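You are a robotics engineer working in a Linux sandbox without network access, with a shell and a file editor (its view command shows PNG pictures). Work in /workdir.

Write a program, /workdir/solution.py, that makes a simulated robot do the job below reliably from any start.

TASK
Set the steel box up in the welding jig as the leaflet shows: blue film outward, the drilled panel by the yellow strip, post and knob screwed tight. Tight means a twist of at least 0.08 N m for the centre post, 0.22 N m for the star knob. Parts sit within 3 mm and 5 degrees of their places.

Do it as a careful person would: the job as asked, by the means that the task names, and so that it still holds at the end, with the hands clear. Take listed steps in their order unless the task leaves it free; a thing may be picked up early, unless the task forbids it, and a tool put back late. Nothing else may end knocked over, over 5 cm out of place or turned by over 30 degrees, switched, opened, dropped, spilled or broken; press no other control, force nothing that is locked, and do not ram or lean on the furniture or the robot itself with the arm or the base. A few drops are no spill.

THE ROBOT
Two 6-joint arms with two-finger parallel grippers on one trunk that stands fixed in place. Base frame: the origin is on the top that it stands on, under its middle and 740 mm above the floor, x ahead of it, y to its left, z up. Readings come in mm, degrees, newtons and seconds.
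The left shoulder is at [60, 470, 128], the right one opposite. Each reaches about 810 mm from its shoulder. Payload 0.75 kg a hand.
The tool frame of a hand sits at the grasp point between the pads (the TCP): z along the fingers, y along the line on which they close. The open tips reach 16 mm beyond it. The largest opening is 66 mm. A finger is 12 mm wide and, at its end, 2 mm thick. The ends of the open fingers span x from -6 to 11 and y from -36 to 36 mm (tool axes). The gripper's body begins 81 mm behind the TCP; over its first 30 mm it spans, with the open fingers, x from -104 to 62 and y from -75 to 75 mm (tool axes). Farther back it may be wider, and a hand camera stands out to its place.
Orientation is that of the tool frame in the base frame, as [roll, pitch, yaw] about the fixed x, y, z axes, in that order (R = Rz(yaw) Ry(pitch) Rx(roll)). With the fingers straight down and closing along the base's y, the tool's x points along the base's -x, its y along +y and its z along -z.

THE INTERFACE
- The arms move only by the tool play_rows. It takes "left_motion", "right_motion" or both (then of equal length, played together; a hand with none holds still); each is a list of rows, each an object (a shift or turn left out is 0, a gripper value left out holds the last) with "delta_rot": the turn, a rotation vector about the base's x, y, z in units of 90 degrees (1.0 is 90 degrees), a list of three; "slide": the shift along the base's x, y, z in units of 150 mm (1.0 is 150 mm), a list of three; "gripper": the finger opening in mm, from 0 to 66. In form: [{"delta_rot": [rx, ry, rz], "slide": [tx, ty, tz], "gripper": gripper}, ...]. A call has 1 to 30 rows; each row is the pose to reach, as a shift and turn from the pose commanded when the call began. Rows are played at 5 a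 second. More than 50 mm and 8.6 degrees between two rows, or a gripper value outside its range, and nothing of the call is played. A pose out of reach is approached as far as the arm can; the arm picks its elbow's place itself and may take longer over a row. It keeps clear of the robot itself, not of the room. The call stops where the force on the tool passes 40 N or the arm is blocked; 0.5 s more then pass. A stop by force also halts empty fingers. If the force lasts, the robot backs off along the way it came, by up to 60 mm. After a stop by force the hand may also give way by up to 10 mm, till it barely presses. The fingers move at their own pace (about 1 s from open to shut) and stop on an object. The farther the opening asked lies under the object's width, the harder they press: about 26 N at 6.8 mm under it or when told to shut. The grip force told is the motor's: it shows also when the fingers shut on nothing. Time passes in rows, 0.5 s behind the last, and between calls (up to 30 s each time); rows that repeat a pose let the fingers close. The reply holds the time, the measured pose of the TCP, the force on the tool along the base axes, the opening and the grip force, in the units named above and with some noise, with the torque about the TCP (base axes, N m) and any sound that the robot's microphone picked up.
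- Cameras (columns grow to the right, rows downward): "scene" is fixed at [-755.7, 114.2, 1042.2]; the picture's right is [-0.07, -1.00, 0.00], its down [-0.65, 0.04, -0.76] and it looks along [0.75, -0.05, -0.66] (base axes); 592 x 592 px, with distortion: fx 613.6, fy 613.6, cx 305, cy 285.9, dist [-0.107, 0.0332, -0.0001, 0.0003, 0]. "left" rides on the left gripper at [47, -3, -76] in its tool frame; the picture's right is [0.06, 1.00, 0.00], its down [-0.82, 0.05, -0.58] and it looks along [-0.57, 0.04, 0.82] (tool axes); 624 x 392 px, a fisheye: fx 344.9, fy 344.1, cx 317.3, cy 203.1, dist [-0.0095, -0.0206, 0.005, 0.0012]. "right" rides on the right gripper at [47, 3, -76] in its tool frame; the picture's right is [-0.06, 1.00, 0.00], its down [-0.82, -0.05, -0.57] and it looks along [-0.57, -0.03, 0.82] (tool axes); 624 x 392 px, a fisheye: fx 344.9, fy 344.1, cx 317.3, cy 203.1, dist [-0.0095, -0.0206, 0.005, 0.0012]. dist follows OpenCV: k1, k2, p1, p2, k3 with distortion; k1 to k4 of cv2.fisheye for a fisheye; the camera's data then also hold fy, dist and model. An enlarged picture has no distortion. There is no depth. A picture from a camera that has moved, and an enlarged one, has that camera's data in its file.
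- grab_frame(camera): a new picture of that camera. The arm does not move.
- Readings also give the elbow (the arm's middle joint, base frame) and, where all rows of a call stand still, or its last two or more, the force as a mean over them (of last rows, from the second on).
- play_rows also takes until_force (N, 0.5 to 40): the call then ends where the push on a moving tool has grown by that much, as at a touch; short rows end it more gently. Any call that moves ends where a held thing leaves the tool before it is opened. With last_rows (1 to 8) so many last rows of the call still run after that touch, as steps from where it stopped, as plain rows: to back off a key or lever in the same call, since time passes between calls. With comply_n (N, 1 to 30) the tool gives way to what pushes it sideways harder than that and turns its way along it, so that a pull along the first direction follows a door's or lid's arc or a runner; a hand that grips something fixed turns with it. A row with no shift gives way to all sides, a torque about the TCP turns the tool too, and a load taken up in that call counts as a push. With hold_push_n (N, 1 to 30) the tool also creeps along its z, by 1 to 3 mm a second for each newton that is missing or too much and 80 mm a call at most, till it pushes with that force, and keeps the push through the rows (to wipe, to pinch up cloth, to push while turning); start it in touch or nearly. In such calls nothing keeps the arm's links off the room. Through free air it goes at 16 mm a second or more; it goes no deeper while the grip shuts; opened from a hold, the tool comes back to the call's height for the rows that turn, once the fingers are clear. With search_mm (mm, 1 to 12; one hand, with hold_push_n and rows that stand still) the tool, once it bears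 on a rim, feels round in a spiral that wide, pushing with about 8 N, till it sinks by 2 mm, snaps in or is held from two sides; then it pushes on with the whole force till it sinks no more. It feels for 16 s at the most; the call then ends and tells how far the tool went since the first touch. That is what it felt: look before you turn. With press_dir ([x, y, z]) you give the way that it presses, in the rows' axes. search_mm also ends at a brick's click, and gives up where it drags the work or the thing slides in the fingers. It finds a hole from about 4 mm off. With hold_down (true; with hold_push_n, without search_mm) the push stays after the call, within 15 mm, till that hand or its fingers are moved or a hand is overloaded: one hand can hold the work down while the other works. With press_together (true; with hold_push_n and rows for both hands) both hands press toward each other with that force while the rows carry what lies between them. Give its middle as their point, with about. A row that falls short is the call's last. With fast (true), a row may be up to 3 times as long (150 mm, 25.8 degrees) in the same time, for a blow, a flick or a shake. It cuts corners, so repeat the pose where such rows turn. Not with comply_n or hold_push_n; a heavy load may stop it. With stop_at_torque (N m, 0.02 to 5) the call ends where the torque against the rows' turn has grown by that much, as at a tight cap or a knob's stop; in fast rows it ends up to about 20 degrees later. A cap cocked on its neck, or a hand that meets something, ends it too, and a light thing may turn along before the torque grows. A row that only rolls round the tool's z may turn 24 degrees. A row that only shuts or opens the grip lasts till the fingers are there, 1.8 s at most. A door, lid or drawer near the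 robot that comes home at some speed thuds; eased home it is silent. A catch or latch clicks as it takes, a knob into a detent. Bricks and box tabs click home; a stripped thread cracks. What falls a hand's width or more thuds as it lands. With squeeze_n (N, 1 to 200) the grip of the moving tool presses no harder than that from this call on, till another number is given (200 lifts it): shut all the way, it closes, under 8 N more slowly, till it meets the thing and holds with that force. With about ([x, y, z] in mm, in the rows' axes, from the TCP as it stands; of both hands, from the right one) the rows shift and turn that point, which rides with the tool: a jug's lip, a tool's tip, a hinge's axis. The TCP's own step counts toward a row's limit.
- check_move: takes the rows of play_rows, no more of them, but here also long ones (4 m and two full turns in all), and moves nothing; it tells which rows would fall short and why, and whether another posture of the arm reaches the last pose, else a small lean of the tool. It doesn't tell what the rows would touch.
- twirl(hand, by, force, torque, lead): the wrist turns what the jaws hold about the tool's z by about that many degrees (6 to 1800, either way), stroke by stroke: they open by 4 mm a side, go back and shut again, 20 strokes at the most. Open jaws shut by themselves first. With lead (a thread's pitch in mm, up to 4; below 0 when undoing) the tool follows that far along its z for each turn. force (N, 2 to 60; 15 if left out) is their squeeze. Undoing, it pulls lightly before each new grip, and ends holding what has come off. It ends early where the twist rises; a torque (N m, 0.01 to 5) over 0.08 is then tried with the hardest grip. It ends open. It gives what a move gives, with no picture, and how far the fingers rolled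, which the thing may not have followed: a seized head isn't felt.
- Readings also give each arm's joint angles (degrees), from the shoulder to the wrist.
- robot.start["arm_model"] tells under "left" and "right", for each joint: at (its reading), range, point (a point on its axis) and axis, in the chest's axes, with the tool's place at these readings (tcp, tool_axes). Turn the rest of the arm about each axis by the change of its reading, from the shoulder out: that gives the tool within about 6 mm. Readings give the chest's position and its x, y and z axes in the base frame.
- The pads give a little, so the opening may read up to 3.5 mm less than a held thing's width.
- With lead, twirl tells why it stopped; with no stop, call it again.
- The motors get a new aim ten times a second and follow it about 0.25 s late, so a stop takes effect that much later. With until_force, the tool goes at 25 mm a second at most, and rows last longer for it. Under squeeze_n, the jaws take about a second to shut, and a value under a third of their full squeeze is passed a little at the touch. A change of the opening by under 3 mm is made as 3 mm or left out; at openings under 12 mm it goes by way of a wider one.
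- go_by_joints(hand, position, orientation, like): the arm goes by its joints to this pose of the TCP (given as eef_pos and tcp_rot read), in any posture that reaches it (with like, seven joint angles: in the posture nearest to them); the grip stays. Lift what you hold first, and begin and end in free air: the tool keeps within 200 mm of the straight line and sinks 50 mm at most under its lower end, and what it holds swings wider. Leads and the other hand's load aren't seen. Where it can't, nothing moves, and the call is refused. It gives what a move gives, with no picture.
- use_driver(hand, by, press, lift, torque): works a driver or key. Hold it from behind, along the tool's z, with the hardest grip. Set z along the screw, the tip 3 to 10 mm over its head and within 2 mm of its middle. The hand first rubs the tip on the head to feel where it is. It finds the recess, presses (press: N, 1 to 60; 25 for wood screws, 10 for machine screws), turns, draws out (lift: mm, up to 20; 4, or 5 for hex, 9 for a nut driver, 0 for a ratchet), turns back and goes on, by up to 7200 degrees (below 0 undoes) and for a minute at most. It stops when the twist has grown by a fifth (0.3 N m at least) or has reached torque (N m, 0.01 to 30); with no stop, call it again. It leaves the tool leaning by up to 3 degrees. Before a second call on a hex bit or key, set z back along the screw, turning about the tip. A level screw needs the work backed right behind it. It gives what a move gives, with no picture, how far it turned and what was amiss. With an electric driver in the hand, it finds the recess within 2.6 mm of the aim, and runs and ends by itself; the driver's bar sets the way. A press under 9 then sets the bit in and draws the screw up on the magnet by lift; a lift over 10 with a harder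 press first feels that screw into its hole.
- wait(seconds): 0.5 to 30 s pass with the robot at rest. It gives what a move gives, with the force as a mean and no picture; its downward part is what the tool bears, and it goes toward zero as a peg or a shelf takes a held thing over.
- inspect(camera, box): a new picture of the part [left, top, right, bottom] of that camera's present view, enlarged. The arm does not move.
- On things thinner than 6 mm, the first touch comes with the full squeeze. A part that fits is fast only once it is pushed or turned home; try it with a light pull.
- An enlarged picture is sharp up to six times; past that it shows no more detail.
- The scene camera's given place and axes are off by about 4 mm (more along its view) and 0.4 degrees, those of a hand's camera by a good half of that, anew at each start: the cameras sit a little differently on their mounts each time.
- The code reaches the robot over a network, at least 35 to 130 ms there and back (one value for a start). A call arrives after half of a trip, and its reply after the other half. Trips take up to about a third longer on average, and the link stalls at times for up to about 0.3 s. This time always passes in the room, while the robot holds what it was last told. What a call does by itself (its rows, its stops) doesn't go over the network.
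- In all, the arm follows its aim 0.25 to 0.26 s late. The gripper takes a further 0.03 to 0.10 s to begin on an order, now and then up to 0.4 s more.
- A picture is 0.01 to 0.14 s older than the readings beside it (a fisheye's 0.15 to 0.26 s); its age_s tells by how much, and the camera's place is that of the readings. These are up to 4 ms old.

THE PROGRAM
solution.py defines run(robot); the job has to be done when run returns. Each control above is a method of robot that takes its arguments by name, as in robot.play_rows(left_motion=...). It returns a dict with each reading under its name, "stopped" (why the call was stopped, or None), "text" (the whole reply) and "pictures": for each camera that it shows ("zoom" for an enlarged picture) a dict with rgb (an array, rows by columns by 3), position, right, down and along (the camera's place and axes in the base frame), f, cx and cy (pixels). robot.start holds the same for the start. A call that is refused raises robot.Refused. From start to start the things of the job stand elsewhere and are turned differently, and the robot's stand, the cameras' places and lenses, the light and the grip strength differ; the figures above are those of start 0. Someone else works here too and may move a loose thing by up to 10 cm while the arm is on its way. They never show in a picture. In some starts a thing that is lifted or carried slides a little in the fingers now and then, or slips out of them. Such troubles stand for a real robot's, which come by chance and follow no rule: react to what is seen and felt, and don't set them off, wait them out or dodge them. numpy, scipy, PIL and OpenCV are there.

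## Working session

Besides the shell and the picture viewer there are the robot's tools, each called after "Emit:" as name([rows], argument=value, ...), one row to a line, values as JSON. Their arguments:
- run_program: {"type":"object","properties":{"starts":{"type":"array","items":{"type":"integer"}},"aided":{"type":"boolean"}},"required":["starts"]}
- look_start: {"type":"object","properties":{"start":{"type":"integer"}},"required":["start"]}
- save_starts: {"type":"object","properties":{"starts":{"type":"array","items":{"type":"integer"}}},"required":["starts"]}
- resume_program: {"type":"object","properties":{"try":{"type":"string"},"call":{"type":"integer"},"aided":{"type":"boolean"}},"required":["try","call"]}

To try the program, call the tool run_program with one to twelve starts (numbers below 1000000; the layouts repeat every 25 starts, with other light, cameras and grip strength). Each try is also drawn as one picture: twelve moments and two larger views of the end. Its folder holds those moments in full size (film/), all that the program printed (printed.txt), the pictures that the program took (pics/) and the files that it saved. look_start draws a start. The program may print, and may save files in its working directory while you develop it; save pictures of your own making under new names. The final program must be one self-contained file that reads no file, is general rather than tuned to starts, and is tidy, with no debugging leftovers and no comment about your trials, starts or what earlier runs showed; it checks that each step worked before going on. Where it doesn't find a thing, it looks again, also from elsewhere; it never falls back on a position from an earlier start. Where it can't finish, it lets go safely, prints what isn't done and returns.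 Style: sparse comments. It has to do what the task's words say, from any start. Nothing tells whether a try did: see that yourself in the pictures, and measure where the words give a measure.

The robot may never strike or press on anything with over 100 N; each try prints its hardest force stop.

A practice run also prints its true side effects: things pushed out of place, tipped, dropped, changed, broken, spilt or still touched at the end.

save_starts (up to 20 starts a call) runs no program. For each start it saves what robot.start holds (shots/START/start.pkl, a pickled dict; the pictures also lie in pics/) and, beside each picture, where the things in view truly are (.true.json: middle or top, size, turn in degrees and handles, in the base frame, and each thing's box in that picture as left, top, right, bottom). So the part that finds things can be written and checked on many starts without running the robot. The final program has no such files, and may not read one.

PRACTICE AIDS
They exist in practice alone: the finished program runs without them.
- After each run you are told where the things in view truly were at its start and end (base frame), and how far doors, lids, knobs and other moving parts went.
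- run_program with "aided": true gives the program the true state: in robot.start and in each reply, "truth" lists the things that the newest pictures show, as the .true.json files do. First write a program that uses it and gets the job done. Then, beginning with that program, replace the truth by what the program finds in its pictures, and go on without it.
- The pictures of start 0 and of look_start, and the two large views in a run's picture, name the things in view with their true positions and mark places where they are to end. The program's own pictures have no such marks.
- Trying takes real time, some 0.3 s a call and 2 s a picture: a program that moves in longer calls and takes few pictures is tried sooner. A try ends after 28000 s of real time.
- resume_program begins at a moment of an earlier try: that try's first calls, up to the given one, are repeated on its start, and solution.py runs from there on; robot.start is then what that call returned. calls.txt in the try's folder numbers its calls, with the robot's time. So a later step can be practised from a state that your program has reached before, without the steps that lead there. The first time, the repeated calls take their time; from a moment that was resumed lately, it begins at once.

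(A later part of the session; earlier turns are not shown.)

Emit:
run_program(starts=[0,1], aided=true)

```text
start 0: the program ran to its end; ended at 112 s after 86 calls; force stops 0; side effects: wj post is still touched; picture: runs/023_start0/film.png
truly, at the start (base frame, mm): slotted block middle [422.0, 146.0, 14.0], turned -1.0 degrees; drilled side panel middle [454.0, 492.0, 45.0], turned -62.0 degrees; slotted block middle [344.0, 56.0, 14.0], turned -148.0 degrees; short side panel middle [413.0, 470.0, 45.0], turned -62.0 degrees; slotted block middle [92.0, 115.0, 14.0], turned 55.0 degrees; long side panel middle [495.0, 513.0, 45.0], turned -62.0 degrees; slotted block middle [214.0, 63.0, 14.0], turned -154.0 degrees; short side panel middle [373.0, 449.0, 45.0], turned -62.0 degrees; purge ring middle [659.0, 492.0, 7.0], turned 42.0 degrees; top cover middle [153.0, -81.0, 15.0], turned -31.0 degrees; thrust washer middle [778.0, 344.0, 5.0], turned 162.0 degrees; centre post middle [584.0, 421.0, 70.0], turned -106.0 degrees; star knob middle [528.0, 199.0, 12.0], turned 160.0 degrees; panel rack middle [434.0, 481.0, 14.0], turned -152.0 degrees; peg board middle [563.0, 349.0, 12.0], turned -106.0 degrees; leaflet middle [601.0, 101.0, 133.0], turned -137.0 degrees
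truly, at the end (base frame, mm): slotted block middle [422.0, 146.0, 14.0], turned -1.0 degrees; drilled side panel middle [454.0, 492.0, 45.0], turned -62.0 degrees; slotted block middle [344.0, 56.0, 14.0], turned -148.0 degrees; short side panel middle [413.0, 470.0, 45.0], turned -62.0 degrees; slotted block middle [92.0, 115.0, 14.0], turned 55.0 degrees; long side panel middle [495.0, 513.0, 45.0], turned -62.0 degrees; slotted block middle [214.0, 63.0, 14.0], turned -154.0 degrees; short side panel middle [373.0, 449.0, 45.0], turned -62.0 degrees; purge ring middle [659.0, 492.0, 7.0], turned 42.0 degrees; top cover middle [153.0, -81.0, 15.0], turned -31.0 degrees; centre post middle [330.0, 250.0, 90.0], turned 180.0 degrees; star knob middle [528.0, 199.0, 12.0], turned 160.0 degrees; panel rack middle [434.0, 481.0, 14.0], turned -152.0 degrees; peg board middle [561.0, 350.0, 12.0], turned -105.0 degrees; leaflet middle [601.0, 101.0, 133.0], turned -137.0 degrees
57 v17 lost []
Traceback (most recent call last):
  File "solution.py", line 1898, in run
    say('insert', c.insert(seat, k), loud=True)
                  ~~~~~~~~^^^^^^^^^
  File "solution.py", line 1819, in insert
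    self.sight(seat)
    ~~~~~~~~~~^^^^^^
  File "solution.py", line 1773, in sight
    raise Trouble("the %s does not show in the fingers" % self.held.name)
<run_path>.Trouble: the centre post does not show in the fingers

start 1: the program ran to its end; ended at 322 s after 105 calls; force stops 0; side effects: none; picture: runs/023_start1/film.png
truly, at the start (base frame, mm): slotted block middle [187.0, 156.0, 14.0], turned 118.0 degrees; drilled side panel middle [518.0, 503.0, 45.0], turned -38.0 degrees; slotted block middle [357.0, 157.0, 14.0], turned 110.0 degrees; short side panel middle [490.0, 466.0, 45.0], turned -38.0 degrees; slotted block middle [457.0, 232.0, 14.0], turned 146.0 degrees; long side panel middle [547.0, 539.0, 45.0], turned -38.0 degrees; slotted block middle [86.0, 54.0, 14.0], turned -88.0 degrees; short side panel middle [462.0, 430.0, 45.0], turned -38.0 degrees; purge ring middle [668.0, 338.0, 7.0], turned 56.0 degrees; top cover middle [254.0, -26.0, 15.0], turned 135.0 degrees; thrust washer middle [707.0, 671.0, 5.0], turned 132.0 degrees; centre post middle [696.0, 479.0, 70.0], turned -139.0 degrees; star knob middle [538.0, 365.0, 15.0], turned 174.0 degrees; panel rack middle [504.0, 484.0, 14.0], turned -128.0 degrees; peg board middle [639.0, 430.0, 12.0], turned -139.0 degrees
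truly, at the end (base frame, mm): slotted block middle [187.0, 156.0, 14.0], turned 118.0 degrees; drilled side panel middle [518.0, 503.0, 45.0], turned -38.0 degrees; slotted block middle [357.0, 157.0, 14.0], turned 110.0 degrees; short side panel middle [490.0, 466.0, 45.0], turned -38.0 degrees; slotted block middle [457.0, 232.0, 14.0], turned 146.0 degrees; long side panel middle [547.0, 539.0, 45.0], turned -38.0 degrees; slotted block middle [86.0, 54.0, 14.0], turned -88.0 degrees; short side panel middle [462.0, 430.0, 45.0], turned -38.0 degrees; purge ring middle [668.0, 338.0, 7.0], turned 56.0 degrees; top cover middle [254.0, -26.0, 15.0], turned 135.0 degrees; thrust washer middle [707.0, 671.0, 5.0], turned 132.0 degrees; centre post middle [315.0, 322.0, 74.0], turned -170.0 degrees; star knob middle [538.0, 365.0, 15.0], turned 174.0 degrees; panel rack middle [504.0, 484.0, 14.0], turned -128.0 degrees; leaflet middle [544.0, 93.0, 133.0], turned -135.0 degrees; peg board middle [640.0, 429.0, 12.0], turned -139.0 degrees
56 v17 lost []
110 v22 insert True
110 v23 rise [-0.1 -0.0 4.3]
116 v24 released 0.94 [-0.1 -0.2 5.5] 0.18
199 v24 twirl t: 199.0 | left_eef_pos: [313.9, 316.1, 76.2] | left_tcp_rot: [179.6, -1.9, 28.2] | left_force: [2.3, -1.0, -0.3] | left_mean force: [1.51, -1.44, -0.12] | left_moment: [0.04, 0.04, 0.02] | left_opening: 66.0 | left_grip_force: 0.0 | fingers rolled: 393.0 | strokes: 5
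199 v25 after -9.63 0.70 [-1.5 0.4 8.0] 1.15
265 v25 twirl t: 264.7 | left_eef_pos: [313.5, 317.2, 72.7] | left_tcp_rot: [178.5, 0.1, 95.7] | left_force: [-1.3, 0.9, -0.1] | left_mean force: [-1.38, 1.15, -0.51] | left_moment: [-0.02, -0.05, -0.04] | left_opening: 24.7 | left_grip_force: 0.1 | fingers rolled: 653.0 | strokes: 8 | stopped: the twist at the wrist rose to the torque asked for
265 v26 after -3.46 0.70 [-1.6 -2.2 8.9] 1.98
320 v26 twirl t: 320.4 | left_eef_pos: [318.2, 316.0, 78.0] | left_tcp_rot: [179.9, 2.2, 152.1] | left_force: [1.0, -0.5, 0.0] | left_mean force: [0.31, -0.49, -0.21] | left_moment: [0.02, 0.05, -0.02] | left_opening: 65.5 | left_grip_force: 0.1 | fingers rolled: 184.0 | strokes: 5 | stopped: the twist at the wrist rose to the torque asked for
320 v27 after 5.17 0.76 [0.0 -0.5 12.5] 0.22
```

```bash
cd /workdir && wc -l src/*.py && cat src/a_geom.py src/b_kin.py
```

```text
  183 src/a_geom.py
   45 src/b_kin.py
  124 src/c_shape.py
  135 src/d_parts.py
   85 src/d_things.py
  150 src/e_fit.py
   86 src/f_calib.py
  189 src/g_arm.py
  229 src/h_find.py
  156 src/i_world.py
   93 src/j_plan.py
  228 src/k_eyes.py
  128 src/l_hands.py
   53 src/z_dev.py
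 1884 total
import functools
import math

import cv2
import numpy as np
from scipy.optimize import linear_sum_assignment
from scipy.spatial.transform import Rotation

X, Y, Z = np.eye(3)


def vec(*a):
    return np.array(a, float)


def unit(v):
    return v / (np.linalg.norm(v, axis=-1, keepdims=True) + 1e-12)


def norm(v):
    return float(np.linalg.norm(v))


def rot(v):
    return cv2.Rodrigues(np.radians(np.asarray(v, float)))[0]


def rotvec(R):
    return Rotation.from_matrix(R).as_rotvec(degrees=True)


def rz(a):
    return rot(Z * a)


def wrap(a, period=360.0):
    return (a + period / 2) % period - period / 2


def heading(v):
    return math.degrees(math.atan2(v[1], v[0]))


def angle(a, b):
    return math.degrees(math.acos(np.clip(unit(a) @ unit(b), -1, 1)))


def between(a, b):
    return rot(unit(np.cross(a, b)) * angle(a, b))


def pose(p=(0, 0, 0), R=None):
    T = np.eye(4)
    T[:3, 3] = p
    if R is not None:
        T[:3, :3] = R
    return T


def inv(T):
    return pose(-T[:3, :3].T @ T[:3, 3], T[:3, :3].T)


def apply(T, P):
    return np.asarray(P, float) @ T[:3, :3].T + T[:3, 3]


def shifted(T, d):
    return pose(T[:3, 3] + d, T[:3, :3])


def turned(T, R, about=None):
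    c = T[:3, 3] if about is None else about
    return pose(c + R @ (T[:3, 3] - c), R @ T[:3, :3])


def gap(A, B):
    return norm(A[:3, 3] - B[:3, 3]), norm(rotvec(A[:3, :3] @ B[:3, :3].T))


def blend(A, B, s):
    return pose(A[:3, 3] + s * (B[:3, 3] - A[:3, 3]), rot(s * rotvec(B[:3, :3] @ A[:3, :3].T)) @ A[:3, :3])


class View:
    """A picture with its lens; T is the camera's pose in the base frame."""

    def __init__(self, pic, table=None):
        self.rgb = np.ascontiguousarray(pic["rgb"])
        self.h, self.w = self.rgb.shape[:2]
        axes = np.array([pic["right"], pic["down"], pic["along"]], float).T
        self.T = pose(pic["position"], Rotation.from_matrix(axes).as_matrix())
        self.f = vec(pic["f"], pic.get("fy", pic["f"]))
        self.c = vec(pic["cx"], pic["cy"])
        self.dist = np.array(pic.get("dist", [0] * 5), float)
        self.fisheye = pic.get("model") == "fisheye"
        self.free = np.ones((self.h, self.w), bool)
        lab = cv2.cvtColor(self.rgb.astype(np.float32) / 255, cv2.COLOR_RGB2Lab)
        self.lab = cv2.GaussianBlur(lab, (0, 0), 0.6)
        self.grain = 0.35 + 1.5 * float(np.median(np.linalg.norm(self.lab[:, 2:] - self.lab[:, :-2], axis=2))) / 2
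        self.tensors, self.screens = {}, []
        self.table = table

    def tint(self):
        """Log brightness, redness and blueness of each pixel, against the table's."""
        L = np.log(cv2.GaussianBlur(self.rgb.astype(np.float32), (0, 0), 0.7) + 8)
        F = np.stack([L[..., 1], L[..., 0] - L[..., 1], L[..., 2] - L[..., 1]])
        if self.table is None:
            brown = self.free & (F[1] > 0.05) & (F[1] < 0.35) & (F[2] < -0.03) & (F[2] > -0.3)
            self.table = np.median(F[:, brown if brown.sum() > 500 else self.free], 1)
        return F - self.table[:, None, None]

    def tensor(self, blur):
        """Edge direction as a doubled angle, fading to zero where there is no edge."""
        if blur not in self.tensors:
            gx, gy = (cv2.Sobel(self.lab, cv2.CV_32F, *d) / 8 for d in ((1, 0), (0, 1)))
            t = np.stack([(gx * gx - gy * gy).sum(2), 2 * (gx * gy).sum(2)], 2)
            t /= (gx * gx + gy * gy).sum(2)[..., None] + (3 * self.grain) ** 2
            t[~self.free] = 0
            t[[0, -1]] = t[:, [0, -1]] = 0
            self.tensors[blur] = cv2.GaussianBlur(t, (0, 0), blur)
        return self.tensors[blur]

    def mask_fingers(self, tool, opening, margin=3):
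        mask = np.zeros((self.h, self.w), np.uint8)
        corners = np.array([(6.5, 0, 16), (-3.3, 0, 16), (-17, 5.5, -52), (-21, 7, -75), (0, 70, -75),
                            (26, 70, -46), (26, 14, -46), (13, 27, -33), (6.5, 1.5, 16), (6.5, 0, 16)])
        P = np.vstack([np.linspace(a, b, 12) for a, b in zip(corners, corners[1:])])
        for side in (1, -1):
            Q = (P + Y * opening / 2) * (1, side, 1)
            for part in (Q, Q[24:72], np.vstack([Q[:36], Q[84:]])):
                cv2.fillPoly(mask, [np.clip(self.project(apply(tool, part)), -9000, 9000).astype(np.int32)], 1)
        size = 2 * round(margin * self.f[0] / 345) + 1
        self.fingers = mask > 0
        self.free = cv2.dilate(mask, cv2.getStructuringElement(cv2.MORPH_ELLIPSE, (size, size))) == 0
        self.tensors = {}

    def pixels(self, P):
        """Points in the camera's frame to pixels."""
        P = np.asarray(P, float)
        k = self.dist
        if self.fisheye:
            r = np.hypot(P[..., 0], P[..., 1]) + 1e-9
            t = np.minimum(np.arctan2(r, P[..., 2]), 1.5)
            t2 = t * t
            d = t * (1 + t2 * (k[0] + t2 * (k[1] + t2 * (k[2] + t2 * k[3]))))
            return P[..., :2] * (d / r)[..., None] * self.f + self.c
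        u = P[..., :2] / np.maximum(P[..., 2:], 1e-3)
        r2 = np.minimum((u * u).sum(-1), 1.5)
        x, y = u[..., 0], u[..., 1]
        g = 1 + r2 * (k[0] + r2 * (k[1] + r2 * k[4]))
        u = np.stack([x * g + 2 * k[2] * x * y + k[3] * (r2 + 2 * x * x),
                      y * g + k[2] * (r2 + 2 * y * y) + 2 * k[3] * x * y], -1)
        return u * self.f + self.c

    def rays(self, uv):
        """Pixels to unit rays in the camera's frame."""
        uv = np.asarray(uv, float)
        u = (uv - self.c) / self.f
        if self.fisheye:
            k = self.dist
            d = np.linalg.norm(u, axis=-1) + 1e-9
            t = d.copy()
            for _ in range(8):
                t2 = t * t
                t = d / (1 + t2 * (k[0] + t2 * (k[1] + t2 * (k[2] + t2 * k[3]))))
            return np.concatenate([u * (np.sin(t) / d)[..., None], np.cos(t)[..., None]], -1)
        one = np.ones_like(u[..., :1])
        for _ in range(8 if self.dist.any() else 0):
            u = u + (uv - self.pixels(np.concatenate([u, one], -1))) / self.f
        return unit(np.concatenate([u, one], -1))

    def project(self, P):
        return self.pixels(apply(inv(self.T), P))

    def on_plane(self, uv, z):
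        d = self.rays(uv) @ self.T[:3, :3].T
        return self.T[:3, 3] + d * ((z - self.T[2, 3]) / np.minimum(d[..., 2:], -1e-3))

    def inside(self, uv, margin=0):
        return ((uv[..., 0] > margin) & (uv[..., 0] < self.w - 1 - margin)
                & (uv[..., 1] > margin) & (uv[..., 1] < self.h - 1 - margin))


UPPER, FORE, HAND = 305.85, 300.0, 199.7
CRANK = 11.23
# The first two joints are held to where the arm clears its own base.
LOW = vec(-76, -45, 17, -175, 8, -175)
HIGH = vec(62, 70 + CRANK, 178 - CRANK, 175, 126, 175)
AXES = (Z, Y, Y, Z, Y, Z)
LINKS = (0, UPPER, FORE, 0, 0, HAND)


def chain(q, shoulder):
    """Joint points, joint axes and the tool's pose."""
    R, p, points, axes = np.eye(3), shoulder, [], []
    for a, axis, length in zip(q, AXES, LINKS):
        points.append(p)
        axes.append(R @ axis)
        R = R @ rot(axis * a)
        p = p + R[:, 2] * length
    return np.array(points), np.array(axes), pose(p, R)


def forward(q, shoulder):
    return chain(q, shoulder)[2]


def backward(T, shoulder, clamp=False):
    """Elbow-up joint angles for a tool pose, or None where it is too far."""
    w = T[:3, 3] - HAND * T[:3, 2] - shoulder
    d = float(np.clip(norm(w), 60, UPPER + FORE - 0.5))
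    if d != norm(w) and not clamp:
        return None
    bend = math.degrees(math.acos((d * d - UPPER ** 2 - FORE ** 2) / (2 * UPPER * FORE)))
    lift = angle(w, Z) - math.degrees(math.acos((d * d + UPPER ** 2 - FORE ** 2) / (2 * UPPER * d)))
    M = (rz(heading(w)) @ rot(Y * (lift + bend))).T @ T[:3, :3]
    return vec(heading(w), lift, bend, heading(M[:, 2]), angle(M[:, 2], Z), heading((-M[2, 0], M[2, 1])))


def slack(q):
    return -1e3 if q is None else float(np.minimum(q - LOW, HIGH - q).min())


def downward(yaw, lean=0.0, toward=0.0):
    """Tool axes with the camera looking along yaw and the fingers leaning toward a heading."""
    return rot(rz(toward) @ Y * -lean) @ rz(yaw) @ np.diag([-1.0, 1.0, -1.0])
```

```bash
cd /workdir && cat src/c_shape.py src/d_parts.py src/d_things.py
```

```text
def radial(radii):
    a = np.arange(len(radii)) * 2 * np.pi / len(radii)
    return radii[:, None] * np.stack([np.cos(a), np.sin(a)], 1)


class Shape:
    """Sampled edges and solid pieces of a part, in its own frame."""

    def __init__(self, step=2.5, is_round=False):
        self.step, self.round = step, is_round
        self.edges = np.zeros((0, 13))
        self.walls, self.boxes, self.slabs, self.drums = [], [], [], []

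    def add(self, P, along, n1, n2, hollow):
        cols = [np.broadcast_to(v, P.shape) for v in (P, along, n1, n2)]
        self.edges = np.vstack([self.edges, np.hstack(cols + [np.full((len(P), 1), hollow)])])

    def line(self, a, b, n1, n2=None, hollow=False):
        a, b = vec(*a), vec(*b)
        n = max(1, round(norm(b - a) / self.step))
        self.add(a + np.outer((np.arange(n) + 0.5) / n, b - a), unit(b - a), n1, n1 if n2 is None else n2, hollow)

    def circle(self, c, r, face=Z, side=0, hollow=False):
        n = max(10, round(2 * np.pi * r / self.step))
        u = X if abs(face[0]) < 0.5 else Y
        a = np.arange(n) * 2 * np.pi / n
        out = np.outer(np.cos(a), u) + np.outer(np.sin(a), np.cross(face, u))
        self.add(vec(*c) + r * out, np.cross(face, out), face, out * side if side else face, hollow)

    def loop(self, outline, level, axes=(X, Y, Z)):
        """A figure drawn on a face."""
        P = np.array(outline, float) @ np.array(axes[:2]) + axes[2] * level
        for a, b in zip(P, np.roll(P, -1, 0)):
            self.line(a, b, axes[2])

    def prism(self, outline, lo, hi, axes=(X, Y, Z), ends=(True, True)):
        """An anticlockwise outline drawn out along the third axis."""
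        P = np.array(outline, float) @ np.array(axes[:2])
        w = axes[2]
        sides = unit(np.roll(P, -1, 0) - P)
        normals = np.cross(sides, w)
        for i, p in enumerate(P):
            bend = np.cross(sides[i - 1], sides[i]) @ w
            if abs(bend) > 0.5:
                self.line(p + w * lo, p + w * hi, normals[i - 1], normals[i], bend < 0)
            for level, n, wanted in zip((lo, hi), (-w, w), ends):
                if wanted:
                    self.line(p + w * level, P[(i + 1) % len(P)] + w * level, n, normals[i])

    def box(self, lo, hi, foot=True):
        self.prism([(lo[0], lo[1]), (hi[0], lo[1]), (hi[0], hi[1]), (lo[0], hi[1])], lo[2], hi[2], ends=(foot, True))
        self.boxes.append((vec(*lo), vec(*hi)))

    def rod(self, x, y, r, lo, hi, ends=(True, True)):
        self.walls.append((radial(np.full(48, r)) + (x, y), lo, hi))
        self.drums.append((x, y, r, lo, hi))
        for level, n, wanted in zip((lo, hi), (-Z, Z), ends):
            if wanted:
                self.circle((x, y, level), r, n, 1)

    def solids(self):
        """Each solid piece's pose, half sizes and whether it is round."""
        return ([(pose((lo + hi) / 2), (hi - lo) / 2, False) for lo, hi in self.boxes]
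                + [(T, half, False) for T, half in self.slabs]
                + [(pose((x, y, (lo + hi) / 2)), vec(r, r, (hi - lo) / 2), True) for x, y, r, lo, hi in self.drums])

    def bounds(self):
        """A ball round the solid pieces."""
        centre = np.mean([T[:3, 3] for T, _, _ in self.solids] or [0 * Z], 0)
        return centre, max([norm(T[:3, 3] - centre) + norm(half) for T, half, _ in self.solids], default=0)

    def skin(self, step):
        """Points on the faces of the solid pieces."""
        points = []
        for T, half, is_round in self.solids:
            grid = np.stack(np.meshgrid(*[np.linspace(-1, 1, 1 + math.ceil(2 * h / step)) for h in half]), -1)
            P = grid[np.abs(grid).max(-1) > 0.999]
            if is_round:
                P[:, :2] = unit(P[:, :2]) * np.abs(P[:, :2]).max(1, keepdims=True)
            points.append(apply(T, P * half))
        return np.vstack(points)

    def hides(self, P, eye, grow=-0.25):
        """Which of the points the solid pieces hide from the eye."""
        hidden = np.zeros(len(P), bool)
        centre, radius = self.bounds
        if not (np.linalg.norm(np.cross(unit(P - eye), centre - eye), axis=1) < radius + 2 * grow).any():
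            return hidden
        for T, half, is_round in self.solids:
            Q, D, half = (P - T[:3, 3]) @ T[:3, :3], (eye - P) @ T[:3, :3], half + grow
            D[np.abs(D) < 1e-6] = 1e-6
            a, b = (-half - Q) / D, (half - Q) / D
            if is_round:
                flat = (D[:, :2] ** 2).sum(1)
                mid = -(Q * D)[:, :2].sum(1) / flat
                span = np.sqrt(np.maximum(mid ** 2 - ((Q[:, :2] ** 2).sum(1) - half[0] ** 2) / flat, 0))
                a[:, :2], b[:, :2] = (mid - span)[:, None], (mid + span)[:, None]
            hidden |= np.maximum(np.minimum(a, b).max(1), 0) < np.minimum(np.maximum(a, b).min(1), 1)
        return hidden

    def seen_from(self, eye):
        """Visible edge points and their directions."""
        E = self.edges
        to_eye = unit(eye - E[:, :3])
        a, b = (to_eye * E[:, 6:9]).sum(1), (to_eye * E[:, 9:12]).sum(1)
        keep = np.where(E[:, 12] > 0, np.minimum(a, b) > 0.1, np.maximum(a, b) > 0.03)
        P, D = [E[keep, :3]], [E[keep, 3:6]]
        for ring, lo, hi in self.walls:
            ahead = np.roll(ring, -1, 0)
            along, to_eye = ahead - np.roll(ring, 1, 0), eye[:2] - ring
            facing = along[:, 0] * to_eye[:, 1] - along[:, 1] * to_eye[:, 0]
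            after = np.roll(facing, -1)
            n = max(1, round((hi - lo) / self.step))
            for k in np.flatnonzero(facing * after < 0):
                p = ring[k] + (ahead[k] - ring[k]) * facing[k] / (facing[k] - after[k])
                P.append(vec(*p, lo) + np.outer((np.arange(n) + 0.5) * (hi - lo) / n, Z))
                D.append(np.tile(Z, (n, 1)))
        P, D = np.vstack(P), np.vstack(D)
        keep = ~self.hides(P, eye)
        return P[keep], D[keep]


FEET, PLATE = 4.2, 12.0
TIPS, PAD = 16.0, 2.2
PINS = vec(97.4, 72.3)
RACK_SLOTS = (-69, -23, 23, 69)


def rectangle(x, y, centre=(0, 0)):
    return np.array([(-x, -y), (x, -y), (x, y), (-x, y)]) + centre


def make_jig(stud=True):
    s = Shape(3.0)
    s.box((-129.35, -104.1, 0), (129.35, 104.1, PLATE), foot=False)
    s.loop(rectangle(110.75, 7.3, (0, -96.5)), PLATE + 0.2)
    s.step = 1.8
    for a, b in ((1, 1), (1, -1), (-1, 1), (-1, -1)):
        s.rod(a * 119.5, b * 94.4, 4.9, PLATE, PLATE + 3.5)
        for x, y in ((a * 16, b * PINS[1]), (a * PINS[0], b * 16)):
            s.rod(x, y, 4, PLATE, PLATE + 12.5, (True, False))
            s.circle((x, y, PLATE + 15.6), 2.53)
        foot = rectangle(6.8, 6.8, (a * 82.8, b * 57.75))
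        s.prism(foot, PLATE, PLATE + 12, ends=(True, False))
        s.boxes.append((vec(*foot[0], PLATE), vec(*foot[2], PLATE + 14)))
        s.loop(rectangle(5.17, 5.17, (a * 83.8, b * 58.7)), PLATE + 17.9)
    if stud:
        s.circle((0, 0, PLATE + 11), 3)
    return s


def make_hand(opening):
    s = Shape()
    y = opening / 2
    s.boxes += [(vec(-8, -y - 8, -5), vec(12, y + 8, 16)), (vec(-22, -y - 27, -73), vec(26, y + 27, -5)),
                (vec(-30, -78, -105), vec(30, 78, -73)), (vec(-104, -25, -135), vec(63, 25, -75)),
                (vec(-40, -40, -240), vec(40, 40, -105))]
    return s


def make_fingertips(opening):
    s = Shape()
    for k in (1, -1):
        y = k * opening / 2
        for s.step, a, b in ((0.7, (6.7, y, 16), (-2.4, y, 16)), (0.15, (7.2, y + k * 0.25, 16), (7.2, y + k, 16)),
                             (1.5, (-3.45, y + k * 0.15, 14.2), (-9.5, y + k * 1.8, -5.6))):
            s.line(a, b, -Z)
    return s


def make_block():
    s = Shape(2.0)
    s.prism([(-20.5, 0), (20.5, 0), (20.5, 10), (-2.55, 10), (-2.55, 28), (-9.2, 28), (-10.25, 24.5), (-10.25, 5.5),
             (-12.85, 5.5), (-12.85, 24.5), (-13.95, 28), (-20.5, 28)], -28, 28, (Y, Z, X))
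    s.boxes += [(vec(-28, y0, 0), vec(28, y1, z)) for y0, y1, z in (
        (-20.5, 20.5, 5.5), (-10.2, 20.5, 10), (-20.5, -13.9, 28), (-9.2, -2.55, 28), (-15, -12.9, 24), (-10.2, -8, 24))]
    for x in (-16, 16):
        s.circle((x, 9.65, 10), 4.62)
        s.circle((x, 9.65, 0), 4.62, -Z)
    return s


def make_post():
    s = Shape(1.5, True)
    s.rod(0, 0, 8, 0.5, 70.7, (True, False))
    s.circle((0, 0, 72.2), 6.4)
    s.rod(0, 0, 3.95, 72.2, 115.8, (False, True))
    s.circle((0, 0, 116.8), 2.9)
    return s


def make_disc(outer, mouth, height):
    s = Shape(1.2, True)
    s.rod(0, 0, outer, 0.65, height - 0.65)
    for level, face in ((0, -Z), (height, Z)):
        s.circle((0, 0, level), mouth, face)
    return s


def make_knob():
    s = Shape(1.2)
    radii = 18.1 + 1.9 * np.cos(np.radians(np.arange(0, 360, 4)) * 6)
    s.prism(radial(radii - 0.3), 11.5, 23.7)
    s.walls.append((radial(radii), 12.3, 23))
    s.rod(0, 0, 9.55, 0, 11.2, (True, False))
    s.circle((0, 0, 0), 5.8, -Z)
    s.drums += [(0, 0, 15.8, 11.5, 23.7)] + [(x, y, 4.3, 11.5, 23.7) for x, y in radial(np.full(6, 15.3))]
    return s


def make_cover():
    s = Shape(2.5)
    s.box((-77, -55.5, 6), (77, 55.5, 8.2))
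    for side in (-1, 1):
        s.line((-77, side * 55.5, 0), (77, side * 55.5, 0), Y * side)
        s.boxes.append((vec(-77, side * 54.5 - 1, 0), vec(77, side * 54.5 + 1, 6)))
    s.step = 1.0
    s.rod(0, 0, 12, 8.2, 29.7)
    s.circle((0, 0, 30), 6.1)
    return s


def make_panel(half, drilled=False):
    """The blue film faces +y."""
    s = Shape(2.5)
    s.box((-half, -1, 0), (half, 1, 70))
    s.loop(rectangle(27.5, half - 7.7, (35, 0)), 1, (Z, X, Y))
    for x in (-45, 45) * drilled:
        for side in (-1, 1):
            s.circle((x, side, 35), 10, Y * side)
    return s


def make_rack():
    s = Shape(3.0)
    s.box((-90, -40, 0), (90, 40, 10))
    for x in RACK_SLOTS:
        s.box((x - 9, -40, 10), (x + 9, 40, 28), foot=False)
    return s


def make_board():
    s = Shape(3.0)
    s.box((-100, -32, 0), (100, 32, 12))
    return s


def make_leaflet():
    """A sheet that leans back on its stand; the print faces -y."""
    s = Shape(8.0)
    face = pose((0, -22, 132), rot(X * 60))
    s.loop(rectangle(210, 150) + (0, face[:3, 1] @ face[:3, 3]), face[:3, 2] @ face[:3, 3], face[:3, :3].T)
    s.slabs += [(face @ pose(-2 * Z), vec(210, 151, 2)), (pose((0, 70, 130)), vec(210, 26, 130))]
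    s.boxes.append((vec(-210, -92, 0), vec(210, 96, 4)))
    return s


ANY_WAY = range(0, 360, 15)
UPRIGHT, ON_SIDE, ON_END, OVERTURNED = np.eye(3), rot(X * 90), rot(Y * 90), rot(X * 180)


class Thing:
    """Rests are the ways a thing can lie, each with the turn after which it looks the same again."""

    def __init__(self, name, shape, colour=None, rests=((UPRIGHT, 180),), T=None):
        self.name, self.shape, self.colour, self.rests, self.T = name, shape, colour, rests, T
        self.skin = shape.skin(6.0)
        self.middle = (self.skin.min(0) + self.skin.max(0)) / 2
        self.radius = float(np.linalg.norm(self.skin - self.middle, axis=1).max())

    @property
    def centre(self):
        return apply(self.T, self.middle)

    @property
    def propped(self):
        return min(abs(angle(self.T[:3, 2], Z) - angle(R[:, 2], Z)) for R, _ in self.rests) > 3

    def lying(self, R, place, level=0.0):
        """The pose with these axes in which the thing touches a level, with its middle over a place."""
        return pose((*(place[:2] - (R @ self.middle)[:2]), level - (self.skin @ R[2]).min()), R)


class Grip:
    """The tool's pose in a part's frame, the width held, and how much less sure than others this hold is."""

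    def __init__(self, G, width, cost):
        self.G, self.width, self.cost = G, width, cost


def grips_round(middle, across, width, depth, cost=0.0, flips=(1, -1)):
    """Holds from all directions square to a closing line, with the tips so far past its middle."""
    first = Z if abs(across[2]) < 0.5 else X
    for flip in flips:
        for turn in np.arange(0, 360, 7.5):
            z = rot(across * turn) @ first
            R = np.stack([np.cross(flip * across, z), flip * across, z], 1)
            yield Grip(pose(vec(*middle) - R @ (PAD, 0, TIPS - depth), R), width, cost)


class Part(Thing):
    def __init__(self, name, shape, colour, mass, grips, rests, spins=(0,)):
        super().__init__(name, shape, colour, rests)
        self.mass, self.grips = mass, list(grips)
        self.spins = [pose(R=rz(a)) for a in spins]
        self.mounted = False


def new_post():
    grips = grips_round((0, 0, 56), Y, 16, 9, flips=(1,))
    return Part("centre post", make_post(), "grey", 0.13, grips, [(UPRIGHT, 1), (ON_END, 360)], ANY_WAY)


def new_disc(name, colour, mass, outer, mouth, height):
    grips = [g for rise in (0, 1, 2) for g in grips_round((0, 0, height / 2 + 1 + rise), Y, 2 * outer, 4, 0.3 * rise, (1,))]
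    return Part(name, make_disc(outer, mouth, height), colour, mass, grips, [(UPRIGHT, 1)], ANY_WAY)


def new_block():
    grips = [*grips_round((0, -11.5, 19.5), Y, 18, 6), *grips_round((0, -11.5, 22), Y, 18, 6, 0.5),
             *grips_round((0, -6, 12), X, 56, 7, 1.5), *grips_round((0, -11.5, 17), X, 56, 7, 1.5)]
    rests = [UPRIGHT, ON_SIDE, ON_END, ON_END.T, OVERTURNED, rot(X * -142)]
    return Part("slotted block", make_block(), "red", 0.09, grips, [(R, 360) for R in rests])


def new_panel(name, half, drilled=False):
    grips = [g for x in (0, -20, 20) for g in grips_round((x, 0, 63), Y, 2, 8, abs(x) / 20)]
    return Part(name, make_panel(half, drilled), "blue", half * 0.0022, grips, [(ON_SIDE, 180)])


def new_cover():
    grips = [g for a in ANY_WAY for rise in (0, 3) for g in grips_round((0, 0, 18.5 + rise), rz(a) @ Y, 24, 7, rise / 6, (1,))]
    return Part("cover", make_cover(), "grey", 0.36, grips, [(UPRIGHT, 180)], (0, 180))


def new_knob():
    grips = [*grips_round((0, 0, 17.5), X, 40, 6, flips=(1,)), *grips_round((0, 0, 17.5), Y, 33.5, 6, 1.0, (1,)),
             *grips_round((0, 0, 15), X, 40, 6, 1.0, (1,))]
    rests = [(UPRIGHT, 60), (OVERTURNED, 60), (rot(X * 55.5), 360), (ON_SIDE, 360)]
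    return Part("star knob", make_knob(), "black", 0.04, grips, rests, range(0, 360, 60))
```

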